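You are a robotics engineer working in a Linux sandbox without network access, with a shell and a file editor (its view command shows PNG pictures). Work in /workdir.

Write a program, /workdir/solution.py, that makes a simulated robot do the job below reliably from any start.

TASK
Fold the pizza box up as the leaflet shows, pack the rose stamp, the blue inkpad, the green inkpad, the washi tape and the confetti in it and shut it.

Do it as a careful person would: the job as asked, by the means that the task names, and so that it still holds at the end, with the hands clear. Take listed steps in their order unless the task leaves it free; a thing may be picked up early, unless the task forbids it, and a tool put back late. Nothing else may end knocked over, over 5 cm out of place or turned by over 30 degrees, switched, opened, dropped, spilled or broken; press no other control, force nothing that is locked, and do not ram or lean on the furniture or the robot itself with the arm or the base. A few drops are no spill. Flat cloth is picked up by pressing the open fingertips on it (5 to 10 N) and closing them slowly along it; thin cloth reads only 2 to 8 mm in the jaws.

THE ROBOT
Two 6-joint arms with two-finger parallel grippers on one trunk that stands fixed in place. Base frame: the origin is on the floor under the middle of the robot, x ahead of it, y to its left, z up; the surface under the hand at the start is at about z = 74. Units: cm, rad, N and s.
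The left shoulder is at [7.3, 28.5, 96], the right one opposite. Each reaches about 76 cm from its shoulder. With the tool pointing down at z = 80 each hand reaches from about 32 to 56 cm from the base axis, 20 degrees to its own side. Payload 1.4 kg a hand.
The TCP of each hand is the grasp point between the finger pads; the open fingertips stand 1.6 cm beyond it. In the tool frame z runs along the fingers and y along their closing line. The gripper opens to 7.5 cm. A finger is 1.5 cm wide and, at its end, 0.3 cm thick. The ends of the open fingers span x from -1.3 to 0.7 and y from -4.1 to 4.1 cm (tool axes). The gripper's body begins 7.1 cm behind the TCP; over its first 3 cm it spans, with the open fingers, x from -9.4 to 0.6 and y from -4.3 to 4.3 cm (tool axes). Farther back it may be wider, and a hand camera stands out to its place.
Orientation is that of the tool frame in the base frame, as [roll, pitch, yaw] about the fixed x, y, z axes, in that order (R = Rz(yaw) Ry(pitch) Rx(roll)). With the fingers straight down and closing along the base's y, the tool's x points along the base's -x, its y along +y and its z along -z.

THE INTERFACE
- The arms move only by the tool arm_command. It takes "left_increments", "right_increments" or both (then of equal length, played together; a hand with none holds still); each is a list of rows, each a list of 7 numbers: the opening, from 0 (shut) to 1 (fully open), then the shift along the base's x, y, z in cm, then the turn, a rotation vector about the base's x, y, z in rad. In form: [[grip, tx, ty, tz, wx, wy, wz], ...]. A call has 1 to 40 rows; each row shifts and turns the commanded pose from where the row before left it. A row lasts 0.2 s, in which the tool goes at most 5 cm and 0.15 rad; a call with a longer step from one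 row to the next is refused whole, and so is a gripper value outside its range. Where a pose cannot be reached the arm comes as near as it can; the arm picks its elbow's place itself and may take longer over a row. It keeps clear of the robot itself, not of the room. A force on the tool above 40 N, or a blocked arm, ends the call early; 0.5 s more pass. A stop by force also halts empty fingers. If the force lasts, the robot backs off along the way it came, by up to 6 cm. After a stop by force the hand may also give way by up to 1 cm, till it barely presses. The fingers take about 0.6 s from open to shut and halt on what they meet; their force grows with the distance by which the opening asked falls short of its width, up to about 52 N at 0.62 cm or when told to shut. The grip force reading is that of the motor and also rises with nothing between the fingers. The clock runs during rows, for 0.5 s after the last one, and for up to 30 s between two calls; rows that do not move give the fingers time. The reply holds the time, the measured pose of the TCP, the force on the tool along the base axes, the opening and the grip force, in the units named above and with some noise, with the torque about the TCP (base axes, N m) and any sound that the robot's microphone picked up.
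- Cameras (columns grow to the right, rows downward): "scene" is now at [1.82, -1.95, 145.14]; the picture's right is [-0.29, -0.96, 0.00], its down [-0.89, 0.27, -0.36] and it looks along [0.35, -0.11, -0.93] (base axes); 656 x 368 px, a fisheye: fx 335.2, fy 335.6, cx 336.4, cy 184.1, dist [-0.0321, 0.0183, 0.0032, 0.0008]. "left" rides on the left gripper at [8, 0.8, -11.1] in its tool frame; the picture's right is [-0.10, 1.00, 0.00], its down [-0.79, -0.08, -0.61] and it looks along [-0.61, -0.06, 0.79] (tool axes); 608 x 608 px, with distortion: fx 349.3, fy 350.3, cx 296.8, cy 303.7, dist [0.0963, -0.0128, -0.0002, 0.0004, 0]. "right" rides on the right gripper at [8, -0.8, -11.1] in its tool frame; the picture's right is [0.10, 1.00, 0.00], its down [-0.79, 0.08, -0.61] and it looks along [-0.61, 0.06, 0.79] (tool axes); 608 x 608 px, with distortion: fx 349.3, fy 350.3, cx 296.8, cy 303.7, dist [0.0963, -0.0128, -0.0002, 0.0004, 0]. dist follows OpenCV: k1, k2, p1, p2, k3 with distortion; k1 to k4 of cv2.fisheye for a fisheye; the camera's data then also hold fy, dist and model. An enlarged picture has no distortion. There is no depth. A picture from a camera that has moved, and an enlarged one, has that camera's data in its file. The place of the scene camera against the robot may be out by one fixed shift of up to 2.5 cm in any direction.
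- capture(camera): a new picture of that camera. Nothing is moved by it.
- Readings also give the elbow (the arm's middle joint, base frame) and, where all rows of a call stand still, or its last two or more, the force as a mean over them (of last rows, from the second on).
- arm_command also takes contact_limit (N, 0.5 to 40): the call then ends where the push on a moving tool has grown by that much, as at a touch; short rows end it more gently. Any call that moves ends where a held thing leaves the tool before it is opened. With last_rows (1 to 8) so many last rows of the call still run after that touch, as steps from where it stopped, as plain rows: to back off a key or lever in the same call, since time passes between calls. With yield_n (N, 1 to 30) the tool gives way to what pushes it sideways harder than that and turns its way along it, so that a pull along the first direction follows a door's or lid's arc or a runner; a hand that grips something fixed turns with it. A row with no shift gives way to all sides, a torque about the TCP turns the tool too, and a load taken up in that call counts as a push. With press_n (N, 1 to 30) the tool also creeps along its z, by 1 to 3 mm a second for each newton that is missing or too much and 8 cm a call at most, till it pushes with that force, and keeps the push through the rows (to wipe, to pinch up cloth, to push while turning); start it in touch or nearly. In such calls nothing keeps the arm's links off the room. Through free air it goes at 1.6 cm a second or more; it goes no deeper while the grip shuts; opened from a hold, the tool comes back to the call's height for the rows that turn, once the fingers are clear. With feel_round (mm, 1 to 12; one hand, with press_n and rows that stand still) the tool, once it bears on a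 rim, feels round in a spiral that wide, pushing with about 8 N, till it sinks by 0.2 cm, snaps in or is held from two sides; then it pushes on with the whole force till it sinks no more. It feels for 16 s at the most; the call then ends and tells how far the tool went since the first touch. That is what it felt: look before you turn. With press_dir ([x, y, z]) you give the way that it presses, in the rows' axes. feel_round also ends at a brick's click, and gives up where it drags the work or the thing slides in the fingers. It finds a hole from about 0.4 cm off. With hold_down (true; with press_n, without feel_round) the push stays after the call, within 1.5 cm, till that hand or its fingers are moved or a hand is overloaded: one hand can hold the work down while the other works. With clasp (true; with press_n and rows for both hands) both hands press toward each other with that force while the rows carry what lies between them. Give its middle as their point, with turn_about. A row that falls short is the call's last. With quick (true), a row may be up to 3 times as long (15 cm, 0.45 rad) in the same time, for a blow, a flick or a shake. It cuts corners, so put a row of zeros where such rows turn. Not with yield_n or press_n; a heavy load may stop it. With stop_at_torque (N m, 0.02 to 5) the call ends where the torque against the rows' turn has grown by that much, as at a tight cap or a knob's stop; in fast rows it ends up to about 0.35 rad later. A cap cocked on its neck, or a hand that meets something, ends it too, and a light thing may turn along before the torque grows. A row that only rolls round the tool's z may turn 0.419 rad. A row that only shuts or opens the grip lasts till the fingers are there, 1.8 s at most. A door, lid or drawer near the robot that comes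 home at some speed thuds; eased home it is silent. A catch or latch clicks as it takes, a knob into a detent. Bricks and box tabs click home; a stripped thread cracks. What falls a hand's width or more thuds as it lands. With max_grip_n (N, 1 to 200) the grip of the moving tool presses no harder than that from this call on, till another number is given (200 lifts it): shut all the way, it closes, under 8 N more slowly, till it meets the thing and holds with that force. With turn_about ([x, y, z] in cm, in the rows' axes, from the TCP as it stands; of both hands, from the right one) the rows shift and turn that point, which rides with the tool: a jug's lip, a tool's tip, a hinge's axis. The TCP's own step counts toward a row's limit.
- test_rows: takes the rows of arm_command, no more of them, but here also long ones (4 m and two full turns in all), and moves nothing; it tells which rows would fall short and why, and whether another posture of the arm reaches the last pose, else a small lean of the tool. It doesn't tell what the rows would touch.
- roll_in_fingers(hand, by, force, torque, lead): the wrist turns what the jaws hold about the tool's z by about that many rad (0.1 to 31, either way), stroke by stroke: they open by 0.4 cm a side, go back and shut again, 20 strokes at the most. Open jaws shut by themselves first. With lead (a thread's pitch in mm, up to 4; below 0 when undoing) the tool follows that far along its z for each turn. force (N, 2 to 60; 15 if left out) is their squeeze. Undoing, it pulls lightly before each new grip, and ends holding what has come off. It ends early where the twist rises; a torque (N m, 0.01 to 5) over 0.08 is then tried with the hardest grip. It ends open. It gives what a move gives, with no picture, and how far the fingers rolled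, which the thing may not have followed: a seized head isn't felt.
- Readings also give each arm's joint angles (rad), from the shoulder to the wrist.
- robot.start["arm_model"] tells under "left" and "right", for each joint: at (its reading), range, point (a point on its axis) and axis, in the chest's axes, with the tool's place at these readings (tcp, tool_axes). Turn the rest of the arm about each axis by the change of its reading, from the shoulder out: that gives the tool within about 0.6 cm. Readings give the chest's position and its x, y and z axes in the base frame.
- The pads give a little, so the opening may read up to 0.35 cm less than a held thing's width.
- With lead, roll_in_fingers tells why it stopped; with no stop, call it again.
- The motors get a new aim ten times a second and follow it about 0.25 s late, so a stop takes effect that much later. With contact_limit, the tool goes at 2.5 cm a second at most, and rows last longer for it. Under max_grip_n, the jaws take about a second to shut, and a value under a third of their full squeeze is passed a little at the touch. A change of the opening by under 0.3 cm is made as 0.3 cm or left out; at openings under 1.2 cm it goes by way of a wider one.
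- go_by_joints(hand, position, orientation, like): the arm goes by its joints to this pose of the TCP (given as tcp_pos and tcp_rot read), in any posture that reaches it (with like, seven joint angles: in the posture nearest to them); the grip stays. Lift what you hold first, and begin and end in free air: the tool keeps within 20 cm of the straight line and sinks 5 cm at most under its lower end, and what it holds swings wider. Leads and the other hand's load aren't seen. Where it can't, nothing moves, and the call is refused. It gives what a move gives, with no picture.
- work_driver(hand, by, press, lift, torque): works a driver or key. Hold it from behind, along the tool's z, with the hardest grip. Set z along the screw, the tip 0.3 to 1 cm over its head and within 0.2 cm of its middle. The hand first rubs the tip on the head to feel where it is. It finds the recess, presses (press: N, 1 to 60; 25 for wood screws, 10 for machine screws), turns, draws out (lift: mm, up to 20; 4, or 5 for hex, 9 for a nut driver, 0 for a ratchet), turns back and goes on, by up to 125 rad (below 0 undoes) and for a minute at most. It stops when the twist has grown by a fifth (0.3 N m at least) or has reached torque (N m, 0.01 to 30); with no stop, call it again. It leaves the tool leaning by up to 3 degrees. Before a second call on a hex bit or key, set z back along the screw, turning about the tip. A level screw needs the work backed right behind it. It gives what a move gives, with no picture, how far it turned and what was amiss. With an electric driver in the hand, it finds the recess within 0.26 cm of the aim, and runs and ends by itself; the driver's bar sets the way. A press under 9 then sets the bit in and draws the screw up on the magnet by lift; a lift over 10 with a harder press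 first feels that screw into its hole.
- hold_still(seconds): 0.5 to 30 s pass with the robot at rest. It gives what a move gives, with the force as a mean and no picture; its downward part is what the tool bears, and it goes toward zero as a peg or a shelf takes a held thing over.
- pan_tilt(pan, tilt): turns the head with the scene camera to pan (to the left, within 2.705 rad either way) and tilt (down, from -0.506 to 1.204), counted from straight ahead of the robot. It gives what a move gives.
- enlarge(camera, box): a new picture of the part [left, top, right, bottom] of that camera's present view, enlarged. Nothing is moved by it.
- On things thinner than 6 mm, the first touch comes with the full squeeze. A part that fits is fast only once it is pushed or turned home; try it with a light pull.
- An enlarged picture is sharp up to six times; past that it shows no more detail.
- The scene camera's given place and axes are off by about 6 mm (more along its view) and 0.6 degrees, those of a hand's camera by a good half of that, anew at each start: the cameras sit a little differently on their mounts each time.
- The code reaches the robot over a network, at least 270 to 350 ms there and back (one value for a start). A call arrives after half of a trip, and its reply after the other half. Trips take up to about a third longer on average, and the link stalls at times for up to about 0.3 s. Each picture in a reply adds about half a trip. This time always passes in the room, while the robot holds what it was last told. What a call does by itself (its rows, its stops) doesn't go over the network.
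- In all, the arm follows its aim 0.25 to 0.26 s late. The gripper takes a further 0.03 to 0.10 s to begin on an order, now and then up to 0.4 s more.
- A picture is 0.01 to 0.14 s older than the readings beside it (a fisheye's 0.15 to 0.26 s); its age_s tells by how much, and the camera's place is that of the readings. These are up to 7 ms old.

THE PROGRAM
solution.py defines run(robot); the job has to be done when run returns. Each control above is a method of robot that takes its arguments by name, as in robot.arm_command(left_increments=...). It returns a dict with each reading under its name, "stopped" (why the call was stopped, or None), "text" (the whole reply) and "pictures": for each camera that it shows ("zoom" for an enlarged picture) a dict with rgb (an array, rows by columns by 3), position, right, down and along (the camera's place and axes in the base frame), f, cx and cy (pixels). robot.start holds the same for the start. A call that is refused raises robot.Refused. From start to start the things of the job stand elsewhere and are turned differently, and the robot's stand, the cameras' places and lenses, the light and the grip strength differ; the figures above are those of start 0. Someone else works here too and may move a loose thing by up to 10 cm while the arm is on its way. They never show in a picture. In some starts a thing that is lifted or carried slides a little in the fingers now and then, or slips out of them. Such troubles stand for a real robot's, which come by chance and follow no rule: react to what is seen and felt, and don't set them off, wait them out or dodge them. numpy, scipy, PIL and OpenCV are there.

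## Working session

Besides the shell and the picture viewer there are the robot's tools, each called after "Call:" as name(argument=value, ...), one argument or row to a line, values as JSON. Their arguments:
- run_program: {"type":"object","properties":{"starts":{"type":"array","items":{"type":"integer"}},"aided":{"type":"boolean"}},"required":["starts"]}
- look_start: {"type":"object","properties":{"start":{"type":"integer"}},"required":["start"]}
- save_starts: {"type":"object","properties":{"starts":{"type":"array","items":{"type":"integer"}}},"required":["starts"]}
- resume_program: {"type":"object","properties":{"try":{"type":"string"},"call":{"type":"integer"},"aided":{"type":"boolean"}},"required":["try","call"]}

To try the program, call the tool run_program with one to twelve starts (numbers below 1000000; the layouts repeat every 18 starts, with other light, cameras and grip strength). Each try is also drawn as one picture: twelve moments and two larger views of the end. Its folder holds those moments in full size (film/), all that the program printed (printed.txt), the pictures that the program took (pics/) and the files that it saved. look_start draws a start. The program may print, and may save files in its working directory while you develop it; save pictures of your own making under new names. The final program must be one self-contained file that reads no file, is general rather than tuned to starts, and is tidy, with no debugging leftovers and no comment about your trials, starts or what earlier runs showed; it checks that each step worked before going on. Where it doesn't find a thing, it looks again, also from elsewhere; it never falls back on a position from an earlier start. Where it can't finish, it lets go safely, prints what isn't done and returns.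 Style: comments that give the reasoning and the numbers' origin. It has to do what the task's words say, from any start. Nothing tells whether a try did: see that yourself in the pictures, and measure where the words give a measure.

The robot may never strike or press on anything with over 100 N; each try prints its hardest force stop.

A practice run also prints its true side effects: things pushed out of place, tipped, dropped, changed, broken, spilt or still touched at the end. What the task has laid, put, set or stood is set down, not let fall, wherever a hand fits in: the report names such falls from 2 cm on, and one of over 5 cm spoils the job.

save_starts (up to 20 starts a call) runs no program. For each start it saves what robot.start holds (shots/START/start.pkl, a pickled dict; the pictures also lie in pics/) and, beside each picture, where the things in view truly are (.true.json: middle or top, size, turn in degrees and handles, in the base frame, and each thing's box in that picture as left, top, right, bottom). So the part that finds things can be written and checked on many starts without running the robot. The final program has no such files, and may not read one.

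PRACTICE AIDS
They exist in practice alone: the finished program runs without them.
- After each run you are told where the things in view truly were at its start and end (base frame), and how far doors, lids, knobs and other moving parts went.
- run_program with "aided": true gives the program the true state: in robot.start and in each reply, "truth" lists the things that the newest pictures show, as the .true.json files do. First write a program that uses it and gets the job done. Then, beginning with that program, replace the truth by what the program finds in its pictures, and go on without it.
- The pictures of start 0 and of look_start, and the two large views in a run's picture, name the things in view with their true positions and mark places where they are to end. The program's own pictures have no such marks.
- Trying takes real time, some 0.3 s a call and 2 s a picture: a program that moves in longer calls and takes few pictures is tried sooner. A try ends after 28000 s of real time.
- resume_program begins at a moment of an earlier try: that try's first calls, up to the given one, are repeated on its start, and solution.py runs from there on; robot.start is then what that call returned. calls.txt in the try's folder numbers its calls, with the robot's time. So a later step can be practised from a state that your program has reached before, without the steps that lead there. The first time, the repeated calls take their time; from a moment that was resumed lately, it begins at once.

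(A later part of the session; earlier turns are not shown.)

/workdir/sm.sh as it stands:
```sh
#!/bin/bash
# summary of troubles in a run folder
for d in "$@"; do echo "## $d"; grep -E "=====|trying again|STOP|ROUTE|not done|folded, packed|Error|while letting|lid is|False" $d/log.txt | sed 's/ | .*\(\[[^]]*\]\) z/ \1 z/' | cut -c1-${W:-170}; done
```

Call:
run_program(
  starts=[2,3,4,5,6,7,9,11,12,13,15,16],
  aided=true,
)

```text
start 2: the program ran to its end; ended at 1941 s after 776 calls; force stops 1, the hardest at 40 N; side effects: none; picture: runs/088_start2/film.png
truly, at the start (base frame, cm): pizza box middle [45.4, 16.0, 74.1], turned 22.0 degrees; rose stamp middle [49.9, -10.6, 75.4], turned -85.0 degrees; pizza box inside top [45.4, 16.2, 74.2], turned 22.0 degrees; blue inkpad middle [57.1, -10.4, 75.3], turned -94.0 degrees; green inkpad middle [57.1, -17.6, 75.3], turned -87.0 degrees; washi tape middle [49.9, -17.7, 75.3], turned -90.0 degrees; confetti middle [42.7, -13.9, 75.4], turned -90.0 degrees; gift goods tray middle [49.9, -14.0, 74.6], turned -90.0 degrees; pizza box left side middle [35.5, 12.0, 74.1], turned to -0.0 degrees (shut 90.0, open 0.0); pizza box left front ear middle [39.2, 3.0, 74.1], turned to -0.0 degrees (shut 90.0, open 0.0); pizza box left back ear middle [31.9, 20.9, 74.1], turned to 0.0 degrees (shut 90.0, open 0.0); pizza box inner wall middle [51.2, 1.8, 74.1], turned to -0.0 degrees (shut 90.0, open 0.0); pizza box wall top middle [50.1, 4.4, 74.1], turned to -0.0 degrees (shut 90.0, open 0.0); pizza box front wall middle [49.1, 7.1, 74.1], turned to -0.0 degrees (shut 90.0, open 0.0); pizza box left lid wing middle [29.2, 30.1, 74.1], turned to 0.0 degrees (shut 90.0, open 0.0); pizza box back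 wall middle [41.8, 25.0, 74.1], turned to -0.0 degrees (shut 90.0, open 0.0)
truly, at the end (base frame, cm): pizza box middle [39.3, 14.2, 74.1], turned -7.0 degrees; rose stamp middle [49.9, -10.6, 75.4], turned -85.0 degrees; pizza box inside top [39.4, 14.4, 74.2], turned -7.0 degrees; blue inkpad middle [57.1, -10.4, 75.3], turned -94.0 degrees; green inkpad middle [57.1, -17.6, 75.3], turned -87.0 degrees; washi tape middle [49.9, -17.7, 75.3], turned -90.0 degrees; confetti middle [42.7, -13.9, 75.4], turned -90.0 degrees; pizza box left lid wing middle [32.1, 34.4, 74.2], turned to 1.3 degrees (shut 90.0, open 0.0); pizza box lid flap middle [42.8, 41.6, 74.1], turned to 0.2 degrees (shut 90.0, open 0.0); pizza box lid middle [41.7, 32.9, 74.1], turned to -0.1 degrees (shut 90.0, open 0.0); pizza box left back ear middle [34.9, 21.7, 76.7], turned to 87.7 degrees (shut 90.0, open 0.0); pizza box back wall middle [40.5, 23.8, 74.1], turned to 0.0 degrees (shut 90.0, open 0.0); folded cream t-shirt middle [61.2, -45.5, 77.1], turned -89.0 degrees; pizza box right lid wing middle [51.3, 32.0, 74.1], turned to 0.1 degrees (shut 90.0, open 0.0); pizza box left side middle [31.3, 15.2, 76.7], turned to 90.0 degrees (shut 90.0, open 0.0); folded cream t-shirt middle [61.5, -45.1, 75.0], turned -91.0 degrees
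truly, parts that move: pizza box left side turns from 90 (shut) to 0 (open) degrees: -0 at the start, -0 to 140.7 on the way, 90 at the end; pizza box left front ear turns from 90 (shut) to 0 (open) degrees: -0 at the start, -9.8 to 167.7 on the way, 89.6 at the end; pizza box left back ear turns from 90 (shut) to 0 (open) degrees: 0 at the start, -9.7 to 167.8 on the way, 87.7 at the end; pizza box inner wall turns from 90 (shut) to 0 (open) degrees: -0 at the start, -0 to 109.6 on the way, 93.7 at the end; pizza box wall top turns from 90 (shut) to 0 (open) degrees: -0 at the start, -0.3 to 99.1 on the way, 85.5 at the end; pizza box front wall turns from 90 (shut) to 0 (open) degrees: -0 at the start, -3.3 to 90.5 on the way, 89.5 at the end; pizza box left lid wing turns from 90 (shut) to 0 (open) degrees: 0 at the start, 0 to 2 on the way, 1.3 at the end; pizza box back wall turns from 90 (shut) to 0 (open) degrees: -0 at the start, -1.3 to 3.4 on the way, 0 at the end

start 3: the program ran to its end; ended at 1991 s after 987 calls; force stops 0; side effects: none; picture: runs/088_start3/film.png
truly, at the start (base frame, cm): pizza box middle [44.4, 13.5, 74.1], turned 3.0 degrees; rose stamp middle [38.9, -25.3, 75.4], turned 50.0 degrees; blue inkpad middle [33.7, -20.4, 75.3], turned 42.0 degrees; green inkpad middle [38.7, -15.3, 75.3], turned 49.0 degrees; washi tape middle [43.9, -20.3, 75.3], turned 45.0 degrees; confetti middle [46.4, -28.0, 75.4], turned 45.0 degrees; pizza box left front ear middle [34.3, 3.2, 74.1], turned to -0.0 degrees (shut 90.0, open 0.0); gift goods tray middle [41.3, -22.9, 74.6], turned 45.0 degrees; pizza box left side middle [33.7, 12.8, 74.1], turned to -0.0 degrees (shut 90.0, open 0.0); pizza box front wall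 middle [45.0, 3.8, 74.1], turned to -0.0 degrees (shut 90.0, open 0.0); pizza box wall top middle [45.1, 1.0, 74.1], turned to -0.0 degrees (shut 90.0, open 0.0); pizza box inner wall middle [45.3, -1.8, 74.1], turned to -0.0 degrees (shut 90.0, open 0.0); pizza box left back ear middle [33.1, 22.4, 74.1], turned to 0.0 degrees (shut 90.0, open 0.0); folded cream t-shirt middle [56.2, -50.5, 77.1], turned -89.0 degrees; pizza box back wall middle [43.8, 23.1, 74.1], turned to -0.0 degrees (shut 90.0, open 0.0); folded cream t-shirt middle [56.5, -50.1, 75.0], turned -91.0 degrees
truly, at the end (base frame, cm): pizza box middle [37.4, 1.7, 74.1], turned 0.0 degrees; rose stamp middle [37.0, 4.6, 75.2], turned 89.0 degrees; pizza box inside top [37.4, 1.8, 74.2], turned 0.0 degrees; blue inkpad middle [31.8, 4.0, 75.2], turned 0.0 degrees; green inkpad middle [33.5, -0.5, 75.2], turned 89.0 degrees; washi tape middle [39.5, -1.1, 75.1], turned -166.0 degrees; confetti middle [42.3, 4.8, 75.2], turned -15.0 degrees; pizza box lid flap middle [37.5, 17.4, 91.8], turned to 41.6 degrees (shut 90.0, open 0.0); folded cream t-shirt middle [56.2, -50.5, 77.1], turned -89.0 degrees; pizza box left lid wing middle [29.3, 13.7, 84.9], turned to 75.9 degrees (shut 90.0, open 0.0); pizza box lid middle [37.5, 15.2, 83.8], turned to 19.1 degrees (shut 90.0, open 0.0); folded cream t-shirt middle [56.5, -50.1, 75.0], turned -91.0 degrees; gift goods tray middle [41.4, -23.1, 74.6], turned 45.0 degrees
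truly, parts that move: pizza box left front ear turns from 90 (shut) to 0 (open) degrees: -0 at the start, -5.6 to 167 on the way, 89.6 at the end; pizza box left side turns from 90 (shut) to 0 (open) degrees: -0 at the start, -0 to 138.7 on the way, 89 at the end; pizza box front wall turns from 90 (shut) to 0 (open) degrees: -0 at the start, -4 to 90.6 on the way, 89.5 at the end; pizza box wall top turns from 90 (shut) to 0 (open) degrees: -0 at the start, -0.3 to 97.4 on the way, 85.7 at the end; pizza box inner wall turns from 90 (shut) to 0 (open) degrees: -0 at the start, -0 to 109.6 on the way, 93.4 at the end; pizza box left back ear turns from 90 (shut) to 0 (open) degrees: 0 at the start, -5.5 to 168.1 on the way, 88.8 at the end; pizza box back wall turns from 90 (shut) to 0 (open) degrees: -0 at the start, -1.4 to 91 on the way, 68.5 at the end; pizza box left lid wing turns from 90 (shut) to 0 (open) degrees: 0 at the start, 0 to 145 on the way, 75.9 at the end

start 4: the program ran to its end; ended at 1675 s after 739 calls; force stops 2, the hardest at 40 N; side effects: none; picture: runs/088_start4/film.png
truly, at the start (base frame, cm): pizza box middle [36.7, 21.1, 74.1], turned 8.0 degrees; rose stamp middle [39.5, -5.6, 75.4], turned -85.0 degrees; pizza box inside top [36.6, 21.2, 74.2], turned 8.0 degrees; blue inkpad middle [46.7, -5.4, 75.3], turned -94.0 degrees; green inkpad middle [46.7, -12.6, 75.3], turned -86.0 degrees; washi tape middle [39.5, -12.7, 75.3], turned -90.0 degrees; confetti middle [32.3, -9.0, 75.4], turned -90.0 degrees; pizza box left front ear middle [27.4, 10.0, 74.1], turned to -0.0 degrees (shut 90.0, open 0.0); pizza box front wall middle [38.0, 11.5, 74.1], turned to -0.0 degrees (shut 90.0, open 0.0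); pizza box left side middle [26.0, 19.6, 74.1], turned to -0.0 degrees (shut 90.0, open 0.0); pizza box wall top middle [38.4, 8.7, 74.1], turned to -0.0 degrees (shut 90.0, open 0.0); pizza box inner wall middle [38.8, 5.9, 74.1], turned to -0.0 degrees (shut 90.0, open 0.0); pizza box left back ear middle [24.7, 29.1, 74.1], turned to 0.0 degrees (shut 90.0, open 0.0); pizza box right front ear middle [48.6, 13.0, 74.1], turned to -0.0 degrees (shut 90.0, open 0.0); pizza box back wall middle [35.3, 30.6, 74.1], turned to -0.0 degrees (shut 90.0, open 0.0); pizza box right side middle [47.3, 22.6, 74.1], turned to -0.0 degrees (shut 90.0, open 0.0)
truly, at the end (base frame, cm): pizza box middle [38.0, 6.3, 74.1], turned 0.0 degrees; rose stamp middle [37.8, 9.6, 75.2], turned -90.0 degrees; pizza box inside top [38.0, 6.4, 74.2], turned 0.0 degrees; blue inkpad middle [33.3, 8.7, 75.2], turned 179.0 degrees; green inkpad middle [33.1, 3.9, 75.2], turned 180.0 degrees; washi tape middle [38.5, 3.9, 75.1], turned -58.0 degrees; confetti middle [42.7, 7.4, 75.2], turned 3.0 degrees; folded cream t-shirt middle [51.2, -40.5, 77.1], turned -89.0 degrees; folded cream t-shirt middle [51.5, -40.0, 75.0], turned -91.0 degrees; pizza box left back ear middle [32.7, 13.1, 76.7], turned to 89.5 degrees (shut 90.0, open 0.0); pizza box back wall middle [38.0, 13.5, 76.7], turned to 87.7 degrees (shut 90.0, open 0.0)
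truly, parts that move: pizza box left front ear turns from 90 (shut) to 0 (open) degrees: -0 at the start, -3.3 to 166.7 on the way, 89.6 at the end; pizza box front wall turns from 90 (shut) to 0 (open) degrees: -0 at the start, -3.8 to 90.5 on the way, 89.5 at the end; pizza box left side turns from 90 (shut) to 0 (open) degrees: -0 at the start, -0 to 137.6 on the way, 89.6 at the end; pizza box wall top turns from 90 (shut) to 0 (open) degrees: -0 at the start, -0.4 to 98.3 on the way, 84.2 at the end; pizza box inner wall turns from 90 (shut) to 0 (open) degrees: -0 at the start, -0 to 105.2 on the way, 95 at the end; pizza box left back ear turns from 90 (shut) to 0 (open) degrees: 0 at the start, -3.3 to 167.8 on the way, 89.5 at the end; pizza box right front ear turns from 90 (shut) to 0 (open) degrees: -0 at the start, -7.4 to 161.3 on the way, 89.6 at the end; pizza box back wall turns from 90 (shut) to 0 (open) degrees: -0 at the start, -0.9 to 90.5 on the way, 87.7 at the end

start 5: the program ran to its end; ended at 1570 s after 722 calls; force stops 2, the hardest at 40 N; side effects: none; picture: runs/088_start5/film.png
truly, at the start (base frame, cm): pizza box middle [37.0, 19.5, 74.1], turned 3.0 degrees; rose stamp middle [45.7, -8.8, 75.4], turned -82.0 degrees; pizza box inside top [37.0, 19.7, 74.2], turned 3.0 degrees; blue inkpad middle [52.9, -8.3, 75.3], turned -91.0 degrees; green inkpad middle [53.2, -15.5, 75.3], turned -84.0 degrees; washi tape middle [46.0, -15.9, 75.3], turned -87.0 degrees; confetti middle [38.7, -12.6, 75.4], turned -87.0 degrees; gift goods tray middle [45.9, -12.2, 74.6], turned -87.0 degrees; pizza box left side middle [26.3, 18.9, 74.1], turned to -0.0 degrees (shut 90.0, open 0.0); pizza box left front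 ear middle [26.8, 9.2, 74.1], turned to -0.0 degrees (shut 90.0, open 0.0); pizza box front wall middle [37.5, 9.9, 74.1], turned to -0.0 degrees (shut 90.0, open 0.0); pizza box wall top middle [37.7, 7.0, 74.1], turned to -0.0 degrees (shut 90.0, open 0.0); pizza box left back ear middle [25.8, 28.5, 74.1], turned to 0.0 degrees (shut 90.0, open 0.0); pizza box inner wall middle [37.8, 4.2, 74.1], turned to -0.0 degrees (shut 90.0, open 0.0); pizza box back wall middle [36.4, 29.1, 74.1], turned to -0.0 degrees (shut 90.0, open 0.0); pizza box right side middle [47.7, 20.1, 74.1], turned to -0.0 degrees (shut 90.0, open 0.0)
truly, at the end (base frame, cm): pizza box middle [40.2, 2.5, 74.1], turned 4.0 degrees; blue inkpad middle [35.1, 5.1, 75.2], turned 3.0 degrees; folded cream t-shirt middle [56.2, -40.5, 77.1], turned -89.0 degrees; folded cream t-shirt middle [56.5, -40.1, 75.0], turned -91.0 degrees
truly, parts that move: pizza box left side turns from 90 (shut) to 0 (open) degrees: -0 at the start, -0 to 140.3 on the way, 89.7 at the end; pizza box left front ear turns from 90 (shut) to 0 (open) degrees: -0 at the start, -9.1 to 166.7 on the way, 89.6 at the end; pizza box front wall turns from 90 (shut) to 0 (open) degrees: -0 at the start, -1.5 to 90.5 on the way, 89.5 at the end; pizza box wall top turns from 90 (shut) to 0 (open) degrees: -0 at the start, -0.3 to 97.6 on the way, 83.9 at the end; pizza box left back ear turns from 90 (shut) to 0 (open) degrees: 0 at the start, -9 to 167.5 on the way, 89.5 at the end; pizza box inner wall turns from 90 (shut) to 0 (open) degrees: -0 at the start, -0 to 111.1 on the way, 95.3 at the end; pizza box back wall turns from 90 (shut) to 0 (open) degrees: -0 at the start, -1.1 to 90.5 on the way, 87.8 at the end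; pizza box right side turns from 90 (shut) to 0 (open) degrees: -0 at the start, -0 to 140 on the way, 89.7 at the end

start 6: the program ran to its end; ended at 1504 s after 678 calls; force stops 0; side effects: none; picture: runs/088_start6/film.png
truly, at the start (base frame, cm): pizza box middle [38.0, 16.1, 74.1], turned 6.0 degrees; rose stamp middle [31.5, -21.0, 75.4], turned -8.0 degrees; pizza box inside top [38.0, 16.2, 74.2], turned 6.0 degrees; blue inkpad middle [32.9, -14.0, 75.3], turned -16.0 degrees; green inkpad middle [39.9, -15.6, 75.3], turned -9.0 degrees; washi tape middle [38.4, -22.6, 75.3], turned -13.0 degrees; confetti middle [33.2, -28.8, 75.4], turned -13.0 degrees; pizza box left front ear middle [28.4, 5.3, 74.1], turned to -0.0 degrees (shut 90.0, open 0.0); pizza box inner wall middle [39.6, 0.8, 74.1], turned to -0.0 degrees (shut 90.0, open 0.0); pizza box wall top middle [39.3, 3.6, 74.1], turned to -0.0 degrees (shut 90.0, open 0.0); pizza box front wall middle [39.0, 6.5, 74.1], turned to -0.0 degrees (shut 90.0, open 0.0); gift goods tray middle [34.8, -21.8, 74.6], turned -13.0 degrees; pizza box left side middle [27.3, 15.0, 74.1], turned to -0.0 degrees (shut 90.0, open 0.0); pizza box right front ear middle [49.6, 7.5, 74.1], turned to -0.0 degrees (shut 90.0, open 0.0); pizza box left back ear middle [26.4, 24.5, 74.1], turned to 0.0 degrees (shut 90.0, open 0.0); pizza box back wall middle [37.0, 25.7, 74.1], turned to -0.0 degrees (shut 90.0, open 0.0)
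truly, at the end (base frame, cm): pizza box middle [37.5, 5.3, 74.1], turned -1.0 degrees; folded cream t-shirt middle [51.2, -50.5, 77.1], turned -89.0 degrees; folded cream t-shirt middle [51.5, -50.1, 75.0], turned -91.0 degrees; gift goods tray middle [34.8, -21.8, 74.6], turned -13.0 degrees
truly, parts that move: pizza box left front ear turns from 90 (shut) to 0 (open) degrees: -0 at the start, -5.2 to 167 on the way, 89.6 at the end; pizza box inner wall turns from 90 (shut) to 0 (open) degrees: -0 at the start, -0.1 to 109.7 on the way, 95.3 at the end; pizza box wall top turns from 90 (shut) to 0 (open) degrees: -0 at the start, -0.3 to 99.2 on the way, 83.8 at the end; pizza box front wall turns from 90 (shut) to 0 (open) degrees: -0 at the start, -2 to 90.5 on the way, 89.5 at the end; pizza box left side turns from 90 (shut) to 0 (open) degrees: -0 at the start, -0 to 138.7 on the way, 89.3 at the end; pizza box right front ear turns from 90 (shut) to 0 (open) degrees: -0 at the start, -11.2 to 166.3 on the way, 89.6 at the end; pizza box left back ear turns from 90 (shut) to 0 (open) degrees: 0 at the start, -5.1 to 166.7 on the way, 89.5 at the end; pizza box back wall turns from 90 (shut) to 0 (open) degrees: -0 at the start, -1 to 90.5 on the way, 87.6 at the end

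start 7: the program ran to its end; ended at 1770 s after 788 calls; force stops 1, the hardest at 40 N; side effects: none; picture: runs/088_start7/film.png
truly, at the start (base frame, cm): pizza box middle [46.5, 17.4, 74.1], turned 5.0 degrees; rose stamp middle [54.4, -11.2, 75.4], turned -120.0 degrees; pizza box inside top [46.5, 17.5, 74.2], turned 5.0 degrees; blue inkpad middle [60.4, -15.2, 75.3], turned -129.0 degrees; green inkpad middle [56.2, -21.1, 75.3], turned -122.0 degrees; washi tape middle [50.3, -17.0, 75.3], turned -125.0 degrees; confetti middle [46.5, -9.8, 75.4], turned -125.0 degrees; gift goods tray middle [52.4, -14.0, 74.6], turned -125.0 degrees; pizza box left front ear middle [36.7, 6.8, 74.1], turned to -0.0 degrees (shut 90.0, open 0.0); pizza box left side middle [35.8, 16.4, 74.1], turned to -0.0 degrees (shut 90.0, open 0.0); pizza box inner wall middle [47.9, 2.1, 74.1], turned to -0.0 degrees (shut 90.0, open 0.0); pizza box left back ear middle [35.0, 26.0, 74.1], turned to 0.0 degrees (shut 90.0, open 0.0); pizza box wall top middle [47.6, 4.9, 74.1], turned to -0.0 degrees (shut 90.0, open 0.0); pizza box front wall middle [47.4, 7.8, 74.1], turned to -0.0 degrees (shut 90.0, open 0.0); pizza box back wall middle [45.6, 27.0, 74.1], turned to -0.0 degrees (shut 90.0, open 0.0); pizza box left lid wing middle [35.1, 35.6, 74.1], turned to 0.0 degrees (shut 90.0, open 0.0)
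truly, at the end (base frame, cm): pizza box middle [38.2, 3.9, 74.1], turned 0.0 degrees; rose stamp middle [37.8, 7.1, 75.2], turned -90.0 degrees; blue inkpad middle [34.5, 3.4, 75.2], turned -180.0 degrees
truly, parts that move: pizza box left front ear turns from 90 (shut) to 0 (open) degrees: -0 at the start, -7 to 167.7 on the way, 89.6 at the end; pizza box left side turns from 90 (shut) to 0 (open) degrees: -0 at the start, -0 to 139.4 on the way, 89.5 at the end; pizza box inner wall turns from 90 (shut) to 0 (open) degrees: -0 at the start, -0.1 to 106.9 on the way, 95.4 at the end; pizza box left back ear turns from 90 (shut) to 0 (open) degrees: 0 at the start, -7 to 167.8 on the way, 89.5 at the end; pizza box wall top turns from 90 (shut) to 0 (open) degrees: -0 at the start, -0.3 to 96.6 on the way, 83.8 at the end; pizza box front wall turns from 90 (shut) to 0 (open) degrees: -0 at the start, -1.9 to 90.5 on the way, 89.5 at the end; pizza box back wall turns from 90 (shut) to 0 (open) degrees: -0 at the start, -1 to 90.5 on the way, 87.6 at the end; pizza box left lid wing turns from 90 (shut) to 0 (open) degrees: 0 at the start, 0 to 156.7 on the way, 88 at the end

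start 9: the program ran to its end; ended at 749 s after 321 calls; force stops 0; side effects: none; picture: runs/088_start9/film.png
truly, at the start (base frame, cm): pizza box middle [39.2, 20.8, 74.1], turned -5.0 degrees; rose stamp middle [40.3, -10.1, 75.4], turned 1.0 degrees; pizza box inside top [39.2, 20.9, 74.2], turned -5.0 degrees; blue inkpad middle [40.6, -2.9, 75.3], turned -7.0 degrees; green inkpad middle [47.7, -3.3, 75.3], turned 0.0 degrees; washi tape middle [47.4, -10.5, 75.3], turned -4.0 degrees; confetti middle [43.2, -17.5, 75.4], turned -4.0 degrees; pizza box left front ear middle [27.8, 12.0, 74.1], turned to -0.0 degrees (shut 90.0, open 0.0); pizza box left side middle [28.5, 21.6, 74.1], turned to -0.0 degrees (shut 90.0, open 0.0); pizza box wall top middle [38.2, 8.3, 74.1], turned to -0.0 degrees (shut 90.0, open 0.0); pizza box front wall middle [38.4, 11.1, 74.1], turned to -0.0 degrees (shut 90.0, open 0.0); pizza box inner wall middle [38.0, 5.5, 74.1], turned to -0.0 degrees (shut 90.0, open 0.0); folded cream t-shirt middle [56.2, -40.5, 77.1], turned -89.0 degrees; folded cream t-shirt middle [56.5, -40.1, 75.0], turned -91.0 degrees; pizza box left back ear middle [29.3, 31.2, 74.1], turned to 0.0 degrees (shut 90.0, open 0.0); pizza box right front ear middle [49.1, 10.2, 74.1], turned to -0.0 degrees (shut 90.0, open 0.0)
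truly, at the end (base frame, cm): pizza box middle [37.2, 23.8, 74.1], turned -4.0 degrees; rose stamp middle [40.3, -10.1, 75.4], turned 1.0 degrees; pizza box inside top [37.2, 23.9, 74.3], turned -4.0 degrees; blue inkpad middle [40.6, -2.9, 75.3], turned -7.0 degrees; green inkpad middle [47.7, -3.3, 75.3], turned 0.0 degrees; washi tape middle [47.4, -10.5, 75.3], turned -4.0 degrees; confetti middle [43.2, -17.5, 75.4], turned -4.0 degrees; pizza box left lid wing middle [28.9, 43.6, 74.1], turned to 0.5 degrees (shut 90.0, open 0.0); pizza box left back ear middle [29.1, 33.9, 76.6], turned to -0.5 degrees (shut 90.0, open 0.0); pizza box lid flap middle [39.1, 51.3, 74.1], turned to 0.0 degrees (shut 90.0, open 0.0); pizza box lid middle [38.5, 42.6, 74.1], turned to -0.0 degrees (shut 90.0, open 0.0); pizza box back wall middle [37.9, 33.4, 74.1], turned to 0.0 degrees (shut 90.0, open 0.0); pizza box left side middle [28.5, 24.4, 76.6], turned to 76.4 degrees (shut 90.0, open 0.0); pizza box right lid wing middle [48.2, 42.2, 74.2], turned to 0.8 degrees (shut 90.0, open 0.0); pizza box right back ear middle [46.7, 32.7, 76.6], turned to -1.3 degrees (shut 90.0, open 0.0); pizza box right side middle [46.0, 23.2, 76.6], turned to 74.3 degrees (shut 90.0, open 0.0)
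truly, parts that move: pizza box left front ear turns from 90 (shut) to 0 (open) degrees: -0 at the start, -5.3 to -0 on the way, -0.4 at the end; pizza box left side turns from 90 (shut) to 0 (open) degrees: -0 at the start, -0 to 138.5 on the way, 76.4 at the end; pizza box wall top turns from 90 (shut) to 0 (open) degrees: -0 at the start, -0.1 to -0 on the way, 0 at the end; pizza box front wall turns from 90 (shut) to 0 (open) degrees: -0 at the start, -0.1 to 0.9 on the way, 0 at the end; pizza box inner wall turns from 90 (shut) to 0 (open) degrees: -0 at the start, -0.1 to -0 on the way, -0 at the end; pizza box left back ear turns from 90 (shut) to 0 (open) degrees: 0 at the start, -5.2 to 0.1 on the way, -0.5 at the end; pizza box right front ear turns from 90 (shut) to 0 (open) degrees: -0 at the start, -1.3 to 0.7 on the way, -1.3 at the end; pizza box left lid wing turns from 90 (shut) to 0 (open) degrees: 0 at the start, 0 to 0.6 on the way, 0.5 at the end

start 11: the program ran to its end; ended at 1648 s after 726 calls; force stops 0; side effects: none; picture: runs/088_start11/film.png
truly, at the start (base frame, cm): pizza box middle [33.0, 9.3, 74.1], turned -5.0 degrees; rose stamp middle [34.0, -28.1, 75.4], turned 88.0 degrees; pizza box inside top [33.0, 9.4, 74.2], turned -5.0 degrees; blue inkpad middle [26.8, -27.4, 75.3], turned 79.0 degrees; green inkpad middle [27.7, -20.3, 75.3], turned 86.0 degrees; washi tape middle [34.9, -21.1, 75.3], turned 83.0 degrees; confetti middle [41.6, -25.7, 75.4], turned 83.0 degrees; gift goods tray middle [34.4, -24.8, 74.6], turned 83.0 degrees; pizza box front wall middle [32.1, -0.4, 74.1], turned to -0.0 degrees (shut 90.0, open 0.0); pizza box left front ear middle [21.4, 0.6, 74.1], turned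 to -0.0 degrees (shut 90.0, open 0.0); pizza box wall top middle [31.8, -3.2, 74.1], turned to -0.0 degrees (shut 90.0, open 0.0); pizza box inner wall middle [31.5, -6.0, 74.1], turned to -0.0 degrees (shut 90.0, open 0.0); pizza box left side middle [22.3, 10.3, 74.1], turned to -0.0 degrees (shut 90.0, open 0.0); pizza box right front ear middle [42.7, -1.4, 74.1], turned to -0.0 degrees (shut 90.0, open 0.0); folded cream t-shirt middle [51.2, -50.5, 77.1], turned -89.0 degrees; pizza box right side middle [43.6, 8.2, 74.1], turned to -0.0 degrees (shut 90.0, open 0.0)
truly, at the end (base frame, cm): pizza box middle [37.3, 5.6, 74.1], turned 0.0 degrees; folded cream t-shirt middle [51.2, -50.5, 77.1], turned -89.0 degrees; gift goods tray middle [34.5, -24.8, 74.6], turned 83.0 degrees; folded cream t-shirt middle [51.5, -50.1, 75.0], turned -91.0 degrees; pizza box left back ear middle [31.9, 12.4, 76.7], turned to 89.5 degrees (shut 90.0, open 0.0)
truly, parts that move: pizza box front wall turns from 90 (shut) to 0 (open) degrees: -0 at the start, -4.7 to 90.5 on the way, 89.5 at the end; pizza box left front ear turns from 90 (shut) to 0 (open) degrees: -0 at the start, -7.9 to 166.3 on the way, 89.6 at the end; pizza box wall top turns from 90 (shut) to 0 (open) degrees: -0 at the start, -0.2 to 97.8 on the way, 83.9 at the end; pizza box inner wall turns from 90 (shut) to 0 (open) degrees: -0 at the start, -0 to 105.9 on the way, 95.3 at the end; pizza box left side turns from 90 (shut) to 0 (open) degrees: -0 at the start, -0 to 139.8 on the way, 89.5 at the end; pizza box right front ear turns from 90 (shut) to 0 (open) degrees: -0 at the start, -12.2 to 164.7 on the way, 89.6 at the end; pizza box right side turns from 90 (shut) to 0 (open) degrees: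 -0 at the start, -0 to 142 on the way, 89.6 at the end; pizza box lid flap turns from 90 (shut) to 0 (open) degrees: 0 at the start, 0 to 109.9 on the way, 85.7 at the end

start 12: the program ran to its end; ended at 735 s after 325 calls; force stops 1, the hardest at 40 N; side effects: none; picture: runs/088_start12/film.png
truly, at the start (base frame, cm): pizza box middle [31.8, 14.5, 74.1], turned -19.0 degrees; rose stamp middle [44.3, -18.0, 75.4], turned -176.0 degrees; pizza box inside top [31.9, 14.6, 74.2], turned -19.0 degrees; blue inkpad middle [44.3, -25.2, 75.3], turned 175.0 degrees; green inkpad middle [37.1, -25.1, 75.3], turned -178.0 degrees; washi tape middle [37.2, -17.9, 75.3], turned 179.0 degrees; confetti middle [41.1, -10.8, 75.4], turned 179.0 degrees; pizza box front wall middle [28.7, 5.3, 74.1], turned to -0.0 degrees (shut 90.0, open 0.0); pizza box wall top middle [27.8, 2.6, 74.1], turned to -0.0 degrees (shut 90.0, open 0.0); pizza box inner wall middle [26.9, -0.1, 74.1], turned to -0.0 degrees (shut 90.0, open 0.0); pizza box left front ear middle [18.6, 8.7, 74.1], turned to -0.0 degrees (shut 90.0, open 0.0); pizza box left side middle [21.7, 17.9, 74.1], turned to -0.0 degrees (shut 90.0, open 0.0); pizza box right front ear middle [38.8, 1.8, 74.1], turned to -0.0 degrees (shut 90.0, open 0.0); gift goods tray middle [40.9, -18.0, 74.6], turned 179.0 degrees; pizza box right side middle [42.0, 11.0, 74.1], turned to -0.0 degrees (shut 90.0, open 0.0); pizza box back wall middle [34.9, 23.6, 74.1], turned to -0.0 degrees (shut 90.0, open 0.0)
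truly, at the end (base frame, cm): pizza box middle [38.7, 15.1, 74.1], turned 5.0 degrees; rose stamp middle [44.3, -18.0, 75.4], turned -176.0 degrees; pizza box inside top [38.7, 15.2, 74.3], turned 5.0 degrees; blue inkpad middle [44.3, -25.2, 75.3], turned 175.0 degrees; green inkpad middle [37.1, -25.1, 75.3], turned -178.0 degrees; washi tape middle [37.2, -17.9, 75.3], turned 179.0 degrees; confetti middle [41.1, -10.8, 75.4], turned 179.0 degrees; pizza box lid flap middle [36.4, 42.6, 74.1], turned to 0.0 degrees (shut 90.0, open 0.0); pizza box left lid wing middle [27.5, 33.4, 74.1], turned to 0.6 degrees (shut 90.0, open 0.0); pizza box lid middle [37.1, 33.8, 74.1], turned to 0.0 degrees (shut 90.0, open 0.0); folded cream t-shirt middle [51.2, -45.5, 77.1], turned -89.0 degrees; folded cream t-shirt middle [51.5, -45.1, 75.0], turned -91.0 degrees; pizza box left back ear middle [32.3, 21.4, 77.1], turned to 88.4 degrees (shut 90.0, open 0.0); pizza box right lid wing middle [46.8, 35.0, 74.1], turned to 0.7 degrees (shut 90.0, open 0.0); pizza box back wall middle [37.9, 24.7, 74.1], turned to 0.0 degrees (shut 90.0, open 0.0); pizza box right back ear middle [44.1, 22.4, 77.3], turned to 87.3 degrees (shut 90.0, open 0.0)
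truly, parts that move: pizza box front wall turns from 90 (shut) to 0 (open) degrees: -0 at the start, -1.4 to 0.5 on the way, -0 at the end; pizza box wall top turns from 90 (shut) to 0 (open) degrees: -0 at the start, -0.3 to 0.6 on the way, -0 at the end; pizza box inner wall turns from 90 (shut) to 0 (open) degrees: -0 at the start, -0.1 to 0.6 on the way, 0 at the end; pizza box left front ear turns from 90 (shut) to 0 (open) degrees: -0 at the start, -9.6 to 0.4 on the way, 0.3 at the end; pizza box left side turns from 90 (shut) to 0 (open) degrees: -0 at the start, -0 to 140.7 on the way, 79.9 at the end; pizza box right front ear turns from 90 (shut) to 0 (open) degrees: -0 at the start, -9.7 to 0.5 on the way, 0.4 at the end; pizza box right side turns from 90 (shut) to 0 (open) degrees: -0 at the start, -0 to 142.1 on the way, 77 at the end; pizza box back wall turns from 90 (shut) to 0 (open) degrees: -0 at the start, -0.5 to 0.3 on the way, 0 at the end

start 13: the program ran to its end; ended at 1433 s after 660 calls; force stops 0; side effects: none; picture: runs/088_start13/film.png
truly, at the start (base frame, cm): pizza box middle [52.3, 23.0, 74.1], turned -2.0 degrees; rose stamp middle [45.7, -13.5, 75.4], turned 23.0 degrees; pizza box inside top [52.3, 23.1, 74.2], turned -2.0 degrees; blue inkpad middle [43.4, -6.7, 75.3], turned 14.0 degrees; green inkpad middle [50.2, -4.6, 75.3], turned 21.0 degrees; washi tape middle [52.5, -11.4, 75.3], turned 18.0 degrees; confetti middle [51.2, -19.4, 75.4], turned 18.0 degrees; pizza box left front ear middle [41.3, 13.7, 74.1], turned to -0.0 degrees (shut 90.0, open 0.0); pizza box left side middle [41.6, 23.3, 74.1], turned to -0.0 degrees (shut 90.0, open 0.0); pizza box front wall middle [52.0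, 13.3, 74.1], turned to -0.0 degrees (shut 90.0, open 0.0); pizza box wall top middle [51.9, 10.5, 74.1], turned to -0.0 degrees (shut 90.0, open 0.0); pizza box left back ear middle [42.0, 32.9, 74.1], turned to 0.0 degrees (shut 90.0, open 0.0); pizza box inner wall middle [51.8, 7.6, 74.1], turned to -0.0 degrees (shut 90.0, open 0.0); pizza box back wall middle [52.7, 32.6, 74.1], turned to -0.0 degrees (shut 90.0, open 0.0); pizza box left lid wing middle [43.3, 42.5, 74.1], turned to 0.0 degrees (shut 90.0, open 0.0); pizza box right front ear middle [62.6, 12.9, 74.1], turned to -0.0 degrees (shut 90.0, open 0.0)
truly, at the end (base frame, cm): pizza box middle [38.1, 5.5, 74.1], turned 4.0 degrees; washi tape middle [39.3, 2.7, 75.1], turned -11.0 degrees; pizza box left back ear middle [32.3, 11.9, 76.7], turned to 89.5 degrees (shut 90.0, open 0.0)
truly, parts that move: pizza box left front ear turns from 90 (shut) to 0 (open) degrees: -0 at the start, -8.1 to 166.5 on the way, 89.6 at the end; pizza box left side turns from 90 (shut) to 0 (open) degrees: -0 at the start, -0 to 139.9 on the way, 89.5 at the end; pizza box front wall turns from 90 (shut) to 0 (open) degrees: -0 at the start, -2.2 to 90.5 on the way, 89.5 at the end; pizza box wall top turns from 90 (shut) to 0 (open) degrees: -0 at the start, -0.3 to 98.9 on the way, 83.9 at the end; pizza box left back ear turns from 90 (shut) to 0 (open) degrees: 0 at the start, -8 to 167.8 on the way, 89.5 at the end; pizza box inner wall turns from 90 (shut) to 0 (open) degrees: -0 at the start, -0.1 to 109.5 on the way, 95.3 at the end; pizza box back wall turns from 90 (shut) to 0 (open) degrees: -0 at the start, -0.9 to 90.5 on the way, 87.7 at the end; pizza box left lid wing turns from 90 (shut)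 to 0 (open) degrees: 0 at the start, 0 to 158.9 on the way, 88 at the end

start 15: the program ran to its end; ended at 1631 s after 733 calls; force stops 0; side effects: none; picture: runs/088_start15/film.png
truly, at the start (base frame, cm): pizza box middle [33.7, 20.4, 74.1], turned -15.0 degrees; rose stamp middle [32.6, -13.9, 75.4], turned 26.0 degrees; pizza box inside top [33.7, 20.6, 74.2], turned -15.0 degrees; blue inkpad middle [29.9, -7.2, 75.3], turned 17.0 degrees; green inkpad middle [36.6, -4.6, 75.3], turned 25.0 degrees; washi tape middle [39.3, -11.3, 75.3], turned 21.0 degrees; confetti middle [38.4, -19.4, 75.4], turned 21.0 degrees; gift goods tray middle [35.8, -12.7, 74.6], turned 21.0 degrees; pizza box front wall middle [31.2, 11.1, 74.1], turned to -0.0 degrees (shut 90.0, open 0.0); pizza box wall top middle [30.5, 8.3, 74.1], turned to -0.0 degrees (shut 90.0, open 0.0); pizza box left front ear middle [20.9, 13.8, 74.1], turned to -0.0 degrees (shut 90.0, open 0.0); pizza box left side middle [23.3, 23.2, 74.1], turned to -0.0 degrees (shut 90.0, open 0.0); pizza box inner wall middle [29.7, 5.6, 74.1], turned to -0.0 degrees (shut 90.0, open 0.0); pizza box right front ear middle [41.5, 8.3, 74.1], turned to -0.0 degrees (shut 90.0, open 0.0); pizza box back wall middle [36.1, 29.8, 74.1], turned to -0.0 degrees (shut 90.0, open 0.0); pizza box right side middle [44.0, 17.7, 74.1], turned to -0.0 degrees (shut 90.0, open 0.0)
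truly, at the end (base frame, cm): pizza box middle [37.7, 8.2, 74.1], turned 0.0 degrees; rose stamp middle [37.3, 11.3, 75.2], turned 91.0 degrees; pizza box inside top [37.7, 8.4, 74.2], turned 0.0 degrees; blue inkpad middle [32.6, 11.0, 75.2], turned 91.0 degrees; green inkpad middle [33.1, 5.8, 75.2], turned 90.0 degrees; washi tape middle [38.6, 6.3, 75.1], turned 47.0 degrees; folded cream t-shirt middle [51.2, -40.5, 77.1], turned -89.0 degrees; folded cream t-shirt middle [51.5, -40.1, 75.0], turned -91.0 degrees; pizza box left back ear middle [32.4, 15.0, 76.7], turned to 89.5 degrees (shut 90.0, open 0.0); pizza box back wall middle [37.7, 15.4, 76.7], turned to 87.6 degrees (shut 90.0, open 0.0)
truly, parts that move: pizza box front wall turns from 90 (shut) to 0 (open) degrees: -0 at the start, -5.4 to 90.5 on the way, 89.5 at the end; pizza box wall top turns from 90 (shut) to 0 (open) degrees: -0 at the start, -0.3 to 97.3 on the way, 83.8 at the end; pizza box left front ear turns from 90 (shut) to 0 (open) degrees: -0 at the start, -7.3 to 167.7 on the way, 89.6 at the end; pizza box left side turns from 90 (shut) to 0 (open) degrees: -0 at the start, -0 to 139.5 on the way, 89.7 at the end; pizza box inner wall turns from 90 (shut) to 0 (open) degrees: -0 at the start, -0.1 to 109 on the way, 95.4 at the end; pizza box right front ear turns from 90 (shut) to 0 (open) degrees: -0 at the start, -7.3 to 164.3 on the way, 89.6 at the end; pizza box back wall turns from 90 (shut) to 0 (open) degrees: -0 at the start, -0.8 to 90.5 on the way, 87.6 at the end; pizza box right side turns from 90 (shut) to 0 (open) degrees: -0 at the start, -0 to 139.4 on the way, 90.1 at the end

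start 16: the program ran to its end; ended at 1511 s after 642 calls; force stops 1, the hardest at 40 N; side effects: none; picture: runs/088_start16/film.png
truly, at the start (base frame, cm): pizza box middle [42.8, 14.5, 74.1], turned 0.0 degrees; rose stamp middle [49.5, -10.6, 75.4], turned -85.0 degrees; blue inkpad middle [56.7, -10.4, 75.3], turned -94.0 degrees; green inkpad middle [56.7, -17.6, 75.3], turned -86.0 degrees; washi tape middle [49.5, -17.7, 75.3], turned -90.0 degrees; confetti middle [42.3, -14.0, 75.4], turned -90.0 degrees; pizza box left front ear middle [32.2, 4.8, 74.1], turned to -0.0 degrees (shut 90.0, open 0.0); pizza box left side middle [32.1, 14.5, 74.1], turned to -0.0 degrees (shut 90.0, open 0.0); pizza box front wall middle [42.8, 4.8, 74.1], turned to -0.0 degrees (shut 90.0, open 0.0); pizza box wall top middle [42.8, 2.0, 74.1], turned to -0.0 degrees (shut 90.0, open 0.0); pizza box inner wall middle [42.8, -0.8, 74.1], turned to -0.0 degrees (shut 90.0, open 0.0); pizza box left back ear middle [32.2, 24.1, 74.1], turned to 0.0 degrees (shut 90.0, open 0.0); pizza box back wall middle [42.8, 24.1, 74.1], turned to -0.0 degrees (shut 90.0, open 0.0); pizza box right front ear middle [53.5, 4.8, 74.1], turned to -0.0 degrees (shut 90.0, open 0.0); pizza box right side middle [53.6, 14.5, 74.1], turned to -0.0 degrees (shut 90.0, open 0.0); pizza box left lid wing middle [33.2, 33.7, 74.1], turned to 0.0 degrees (shut 90.0, open 0.0)
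truly, at the end (base frame, cm): pizza box middle [40.2, 14.5, 74.1], turned -3.0 degrees; rose stamp middle [49.5, -10.6, 75.4], turned -85.0 degrees; pizza box inside top [40.2, 14.7, 74.2], turned -3.0 degrees; blue inkpad middle [56.7, -10.4, 75.3], turned -94.0 degrees; green inkpad middle [56.7, -17.6, 75.3], turned -86.0 degrees; washi tape middle [49.5, -17.7, 75.3], turned -90.0 degrees; confetti middle [42.3, -14.0, 75.4], turned -90.0 degrees; pizza box left lid wing middle [31.4, 34.1, 74.2], turned to 1.3 degrees (shut 90.0, open 0.0); pizza box lid flap middle [41.5, 42.1, 74.1], turned to 0.4 degrees (shut 90.0, open 0.0); pizza box lid middle [41.1, 33.3, 74.1], turned to -0.1 degrees (shut 90.0, open 0.0); pizza box left back ear middle [34.7, 22.2, 77.1], turned to 77.1 degrees (shut 90.0, open 0.0); pizza box back wall middle [40.6, 24.1, 74.1], turned to 0.1 degrees (shut 90.0, open 0.0); pizza box right lid wing middle [50.8, 33.2, 74.2], turned to 0.7 degrees (shut 90.0, open 0.0); pizza box left side middle [31.6, 14.9, 76.7], turned to 80.0 degrees (shut 90.0, open 0.0); pizza box right back ear middle [46.2, 21.3, 77.1], turned to 84.5 degrees (shut 90.0, open 0.0); folded cream t-shirt middle [61.2, -45.5, 77.1], turned -89.0 degrees
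truly, parts that move: pizza box left front ear turns from 90 (shut) to 0 (open) degrees: -0 at the start, -6 to 167.3 on the way, 88.1 at the end; pizza box left side turns from 90 (shut) to 0 (open) degrees: -0 at the start, -0 to 138.9 on the way, 80 at the end; pizza box front wall turns from 90 (shut) to 0 (open) degrees: -0 at the start, -5.6 to 91.1 on the way, 55.9 at the end; pizza box wall top turns from 90 (shut) to 0 (open) degrees: -0 at the start, -5.9 to 57.5 on the way, 11.2 at the end; pizza box inner wall turns from 90 (shut) to 0 (open) degrees: -0 at the start, -0.1 to 127.5 on the way, 32.5 at the end; pizza box left back ear turns from 90 (shut) to 0 (open) degrees: 0 at the start, -6 to 167.5 on the way, 77.1 at the end; pizza box back wall turns from 90 (shut) to 0 (open) degrees: -0 at the start, -2.8 to 1.6 on the way, 0.1 at the end; pizza box right front ear turns from 90 (shut) to 0 (open) degrees: -0 at the start, -11.5 to 162.1 on the way, 86.8 at the end
```

```bash
cd /workdir; for s in 2 3 9 12 16; do W=150 ./sm.sh runs/088_start$s | awk '!/STOP/' | cut -c1-150 | uniq | head -40; done
```

```text
## runs/088_start2
0/0 ===== find_blank [45.4 16 22] z74.1
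52/26 ===== fold_sides [45.4 16 22] z74.1
trying again: stopped in row 7 (left hand): the force on the tool passed its limit at 40 N (the readings are from after the stop); the commanded pose 
377/164 ===== fold_ears [36.7 16.2 -3] z74.1
581/241 ===== fold_front [40.1 16.3 -3] z74.2
the front wall doesn't lock; not done: the front wall, the wings, flap and back wall, packing, shutting the lid
## runs/088_start3
0/0 ===== find_blank [44.4 13.5 3] z74.1
49/26 ===== fold_sides [44.4 13.5 3] z74.1
458/205 ===== fold_ears [36.2 15.4 -3] z74.1
trying again: the jaws missed the ear
692/299 ===== fold_front [39.7 15.6 -4] z74.2
798/344 ===== fold_back [39.8 15.4 -4] z74.1
trying again: the jaws missed the card
1364/593 ===== pack [37.7 7.2 -1] z74.1
1562/703 ===== shut [37.7 7.2 -1] z74.1
   see#125 right False [50 148 -2] {'lid': 27, 'flap': 6} [1.2 3.2 -1]
   see#126 right False [50 150 -2] {'lid': 27, 'flap': 6} [1.2 3.2 -1]
trying again: the right hand doesn't see the box where it should be
   see#127 scene False [62 208 -11] {'flap': 50, 'lid': 74} [1.2 4.9 -1]
   see#128 scene False [64 194 -6] {'flap': 50, 'lid': 57} [1.2 4.9 -1]
   see#129 scene False [98 272 3] {'flap': 13, 'lid': 29} [1.2 4.9 -1]
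   see#130 scene False [143 351 18] {'lid': 7} [1.2 4.9 -1]
   see#131 scene False [155 352 26] {'lid': -15} [1.2 4.9 -1]
   see#132 scene False [112 380 -25] {'lid': -18} [1.2 4.9 -1]
   see#133 scene False [8 178 -55] {'flap': 50, 'lid': 74} [5.6 14.9 49]
   see#134 scene False [10 166 -48] {'flap': 50, 'lid': 57} [4.8 14.9 49]
   see#135 scene False [31 296 -75] {'flap': 13, 'lid': 29} [3.2 8.9 -26.1]
1626/751 lid is [43.72 18.64 43.1] [37.6 2.3 -1] z74.1
   see#141 right False [41 150 -12] {'lid': 28, 'flap': 6} [1 3.3 -1.4]
   see#142 right False [43 147 -9] {'lid': 28, 'flap': 6} [1 3.3 -1.4]
trying again: the right hand doesn't see the box where it should be
   see#143 scene False [77 209 3] {'flap': 50, 'lid': 73} [0.9 4.2 -1.4]
   see#144 scene False [80 187 13] {'flap': 50, 'lid': 56} [0.9 4.2 -1.4]
   see#145 scene False [121 320 6] {'flap': 13, 'lid': 28} [0.9 4.2 -1.4]
   see#146 scene False [157 350 33] {'lid': 6} [0.9 4.2 -1.4]
   see#147 scene False [161 359 29] {'lid': -16} [0.9 4.2 -1.4]
   see#148 scene False [110 349 -16] {'lid': -19} [0.9 4.2 -1.4]
   see#149 scene False [44 201 -28] {'flap': 50, 'lid': 73} [4 12 -1.4]
   see#150 scene False [27 201 -46] {'flap': 50, 'lid': 56} [5.2 13.6 48.6]
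   see#151 scene False [33 250 -57] {'flap': 13, 'lid': 28} [2 7.6 -16.4]
1699/804 lid is [45.35 18.6 42.91] [37.6 -2 0] z74.1
1712/809 ROUTE left -1.61 [8.53 3] [37.6 -2 0] z74.1
   see#159 right False [45 144 -6] {'lid': 27, 'flap': 6} [1 3.3 -1.9]
   see#160 right False [47 139 -2] {'lid': 27, 'flap': 6} [1 3.3 -1.9]
trying again: the right hand doesn't see the box where it should be
## runs/088_start9
0/0 ===== find_blank [39.2 20.8 -5] z74.1
50/26 ===== fold_sides [39.2 20.8 -5] z74.1
trying again: the jaws missed the card
the crease of the sideR doesn't hold; not done: the side walls, the ears, the front wall, the wings, flap and back wall, packing, shutting the lid
## runs/088_start12
0/0 ===== find_blank [31.8 14.5 -19] z74.1
49/26 ===== fold_sides [31.8 14.5 -19] z74.1
459/203 ===== fold_ears [39.1 15.7 5] z74.1
trying again: out of reach
while letting go: out of reach
trying again: out of reach
while letting go: out of reach
trying again: out of reach
while letting go: stopped in row 3 (right hand): the force on the tool passed its limit at 40 N (the readings are from after the stop); the commanded 
trying again: out of reach
while letting go: out of reach
the earFL doesn't stay in; not done: the ears, the front wall, the wings, flap and back wall, packing, shutting the lid
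## runs/088_start16
0/0 ===== find_blank [42.8 14.5 0] z74.1
51/26 ===== fold_sides [42.8 14.5 0] z74.1
trying again: stopped in row 5 (left hand): the force on the tool passed its limit at 40 N (the readings are from after the stop); the commanded pose 
386/174 ===== fold_ears [37.4 15.3 -3] z74.1
trying again: out of reach
trying again: the right hand doesn't get over its work
   see#55 left False [5 137 -43]  [-0.8 -2.1 -2.5]
627/271 ===== fold_front [41.8 18 -2] z74.2
trying again: stopped in row 11 (right hand): the arm was blocked; the commanded pose is now the measured one
   see#70 scene False [21 371 -110] {'earBL': 12, 'sideL': 10} [-2.7 -12.8 -2.2]
trying again: the inner wall doesn't go down
the front wall doesn't lock; not done: the front wall, the wings, flap and back wall, packing, shutting the lid
```

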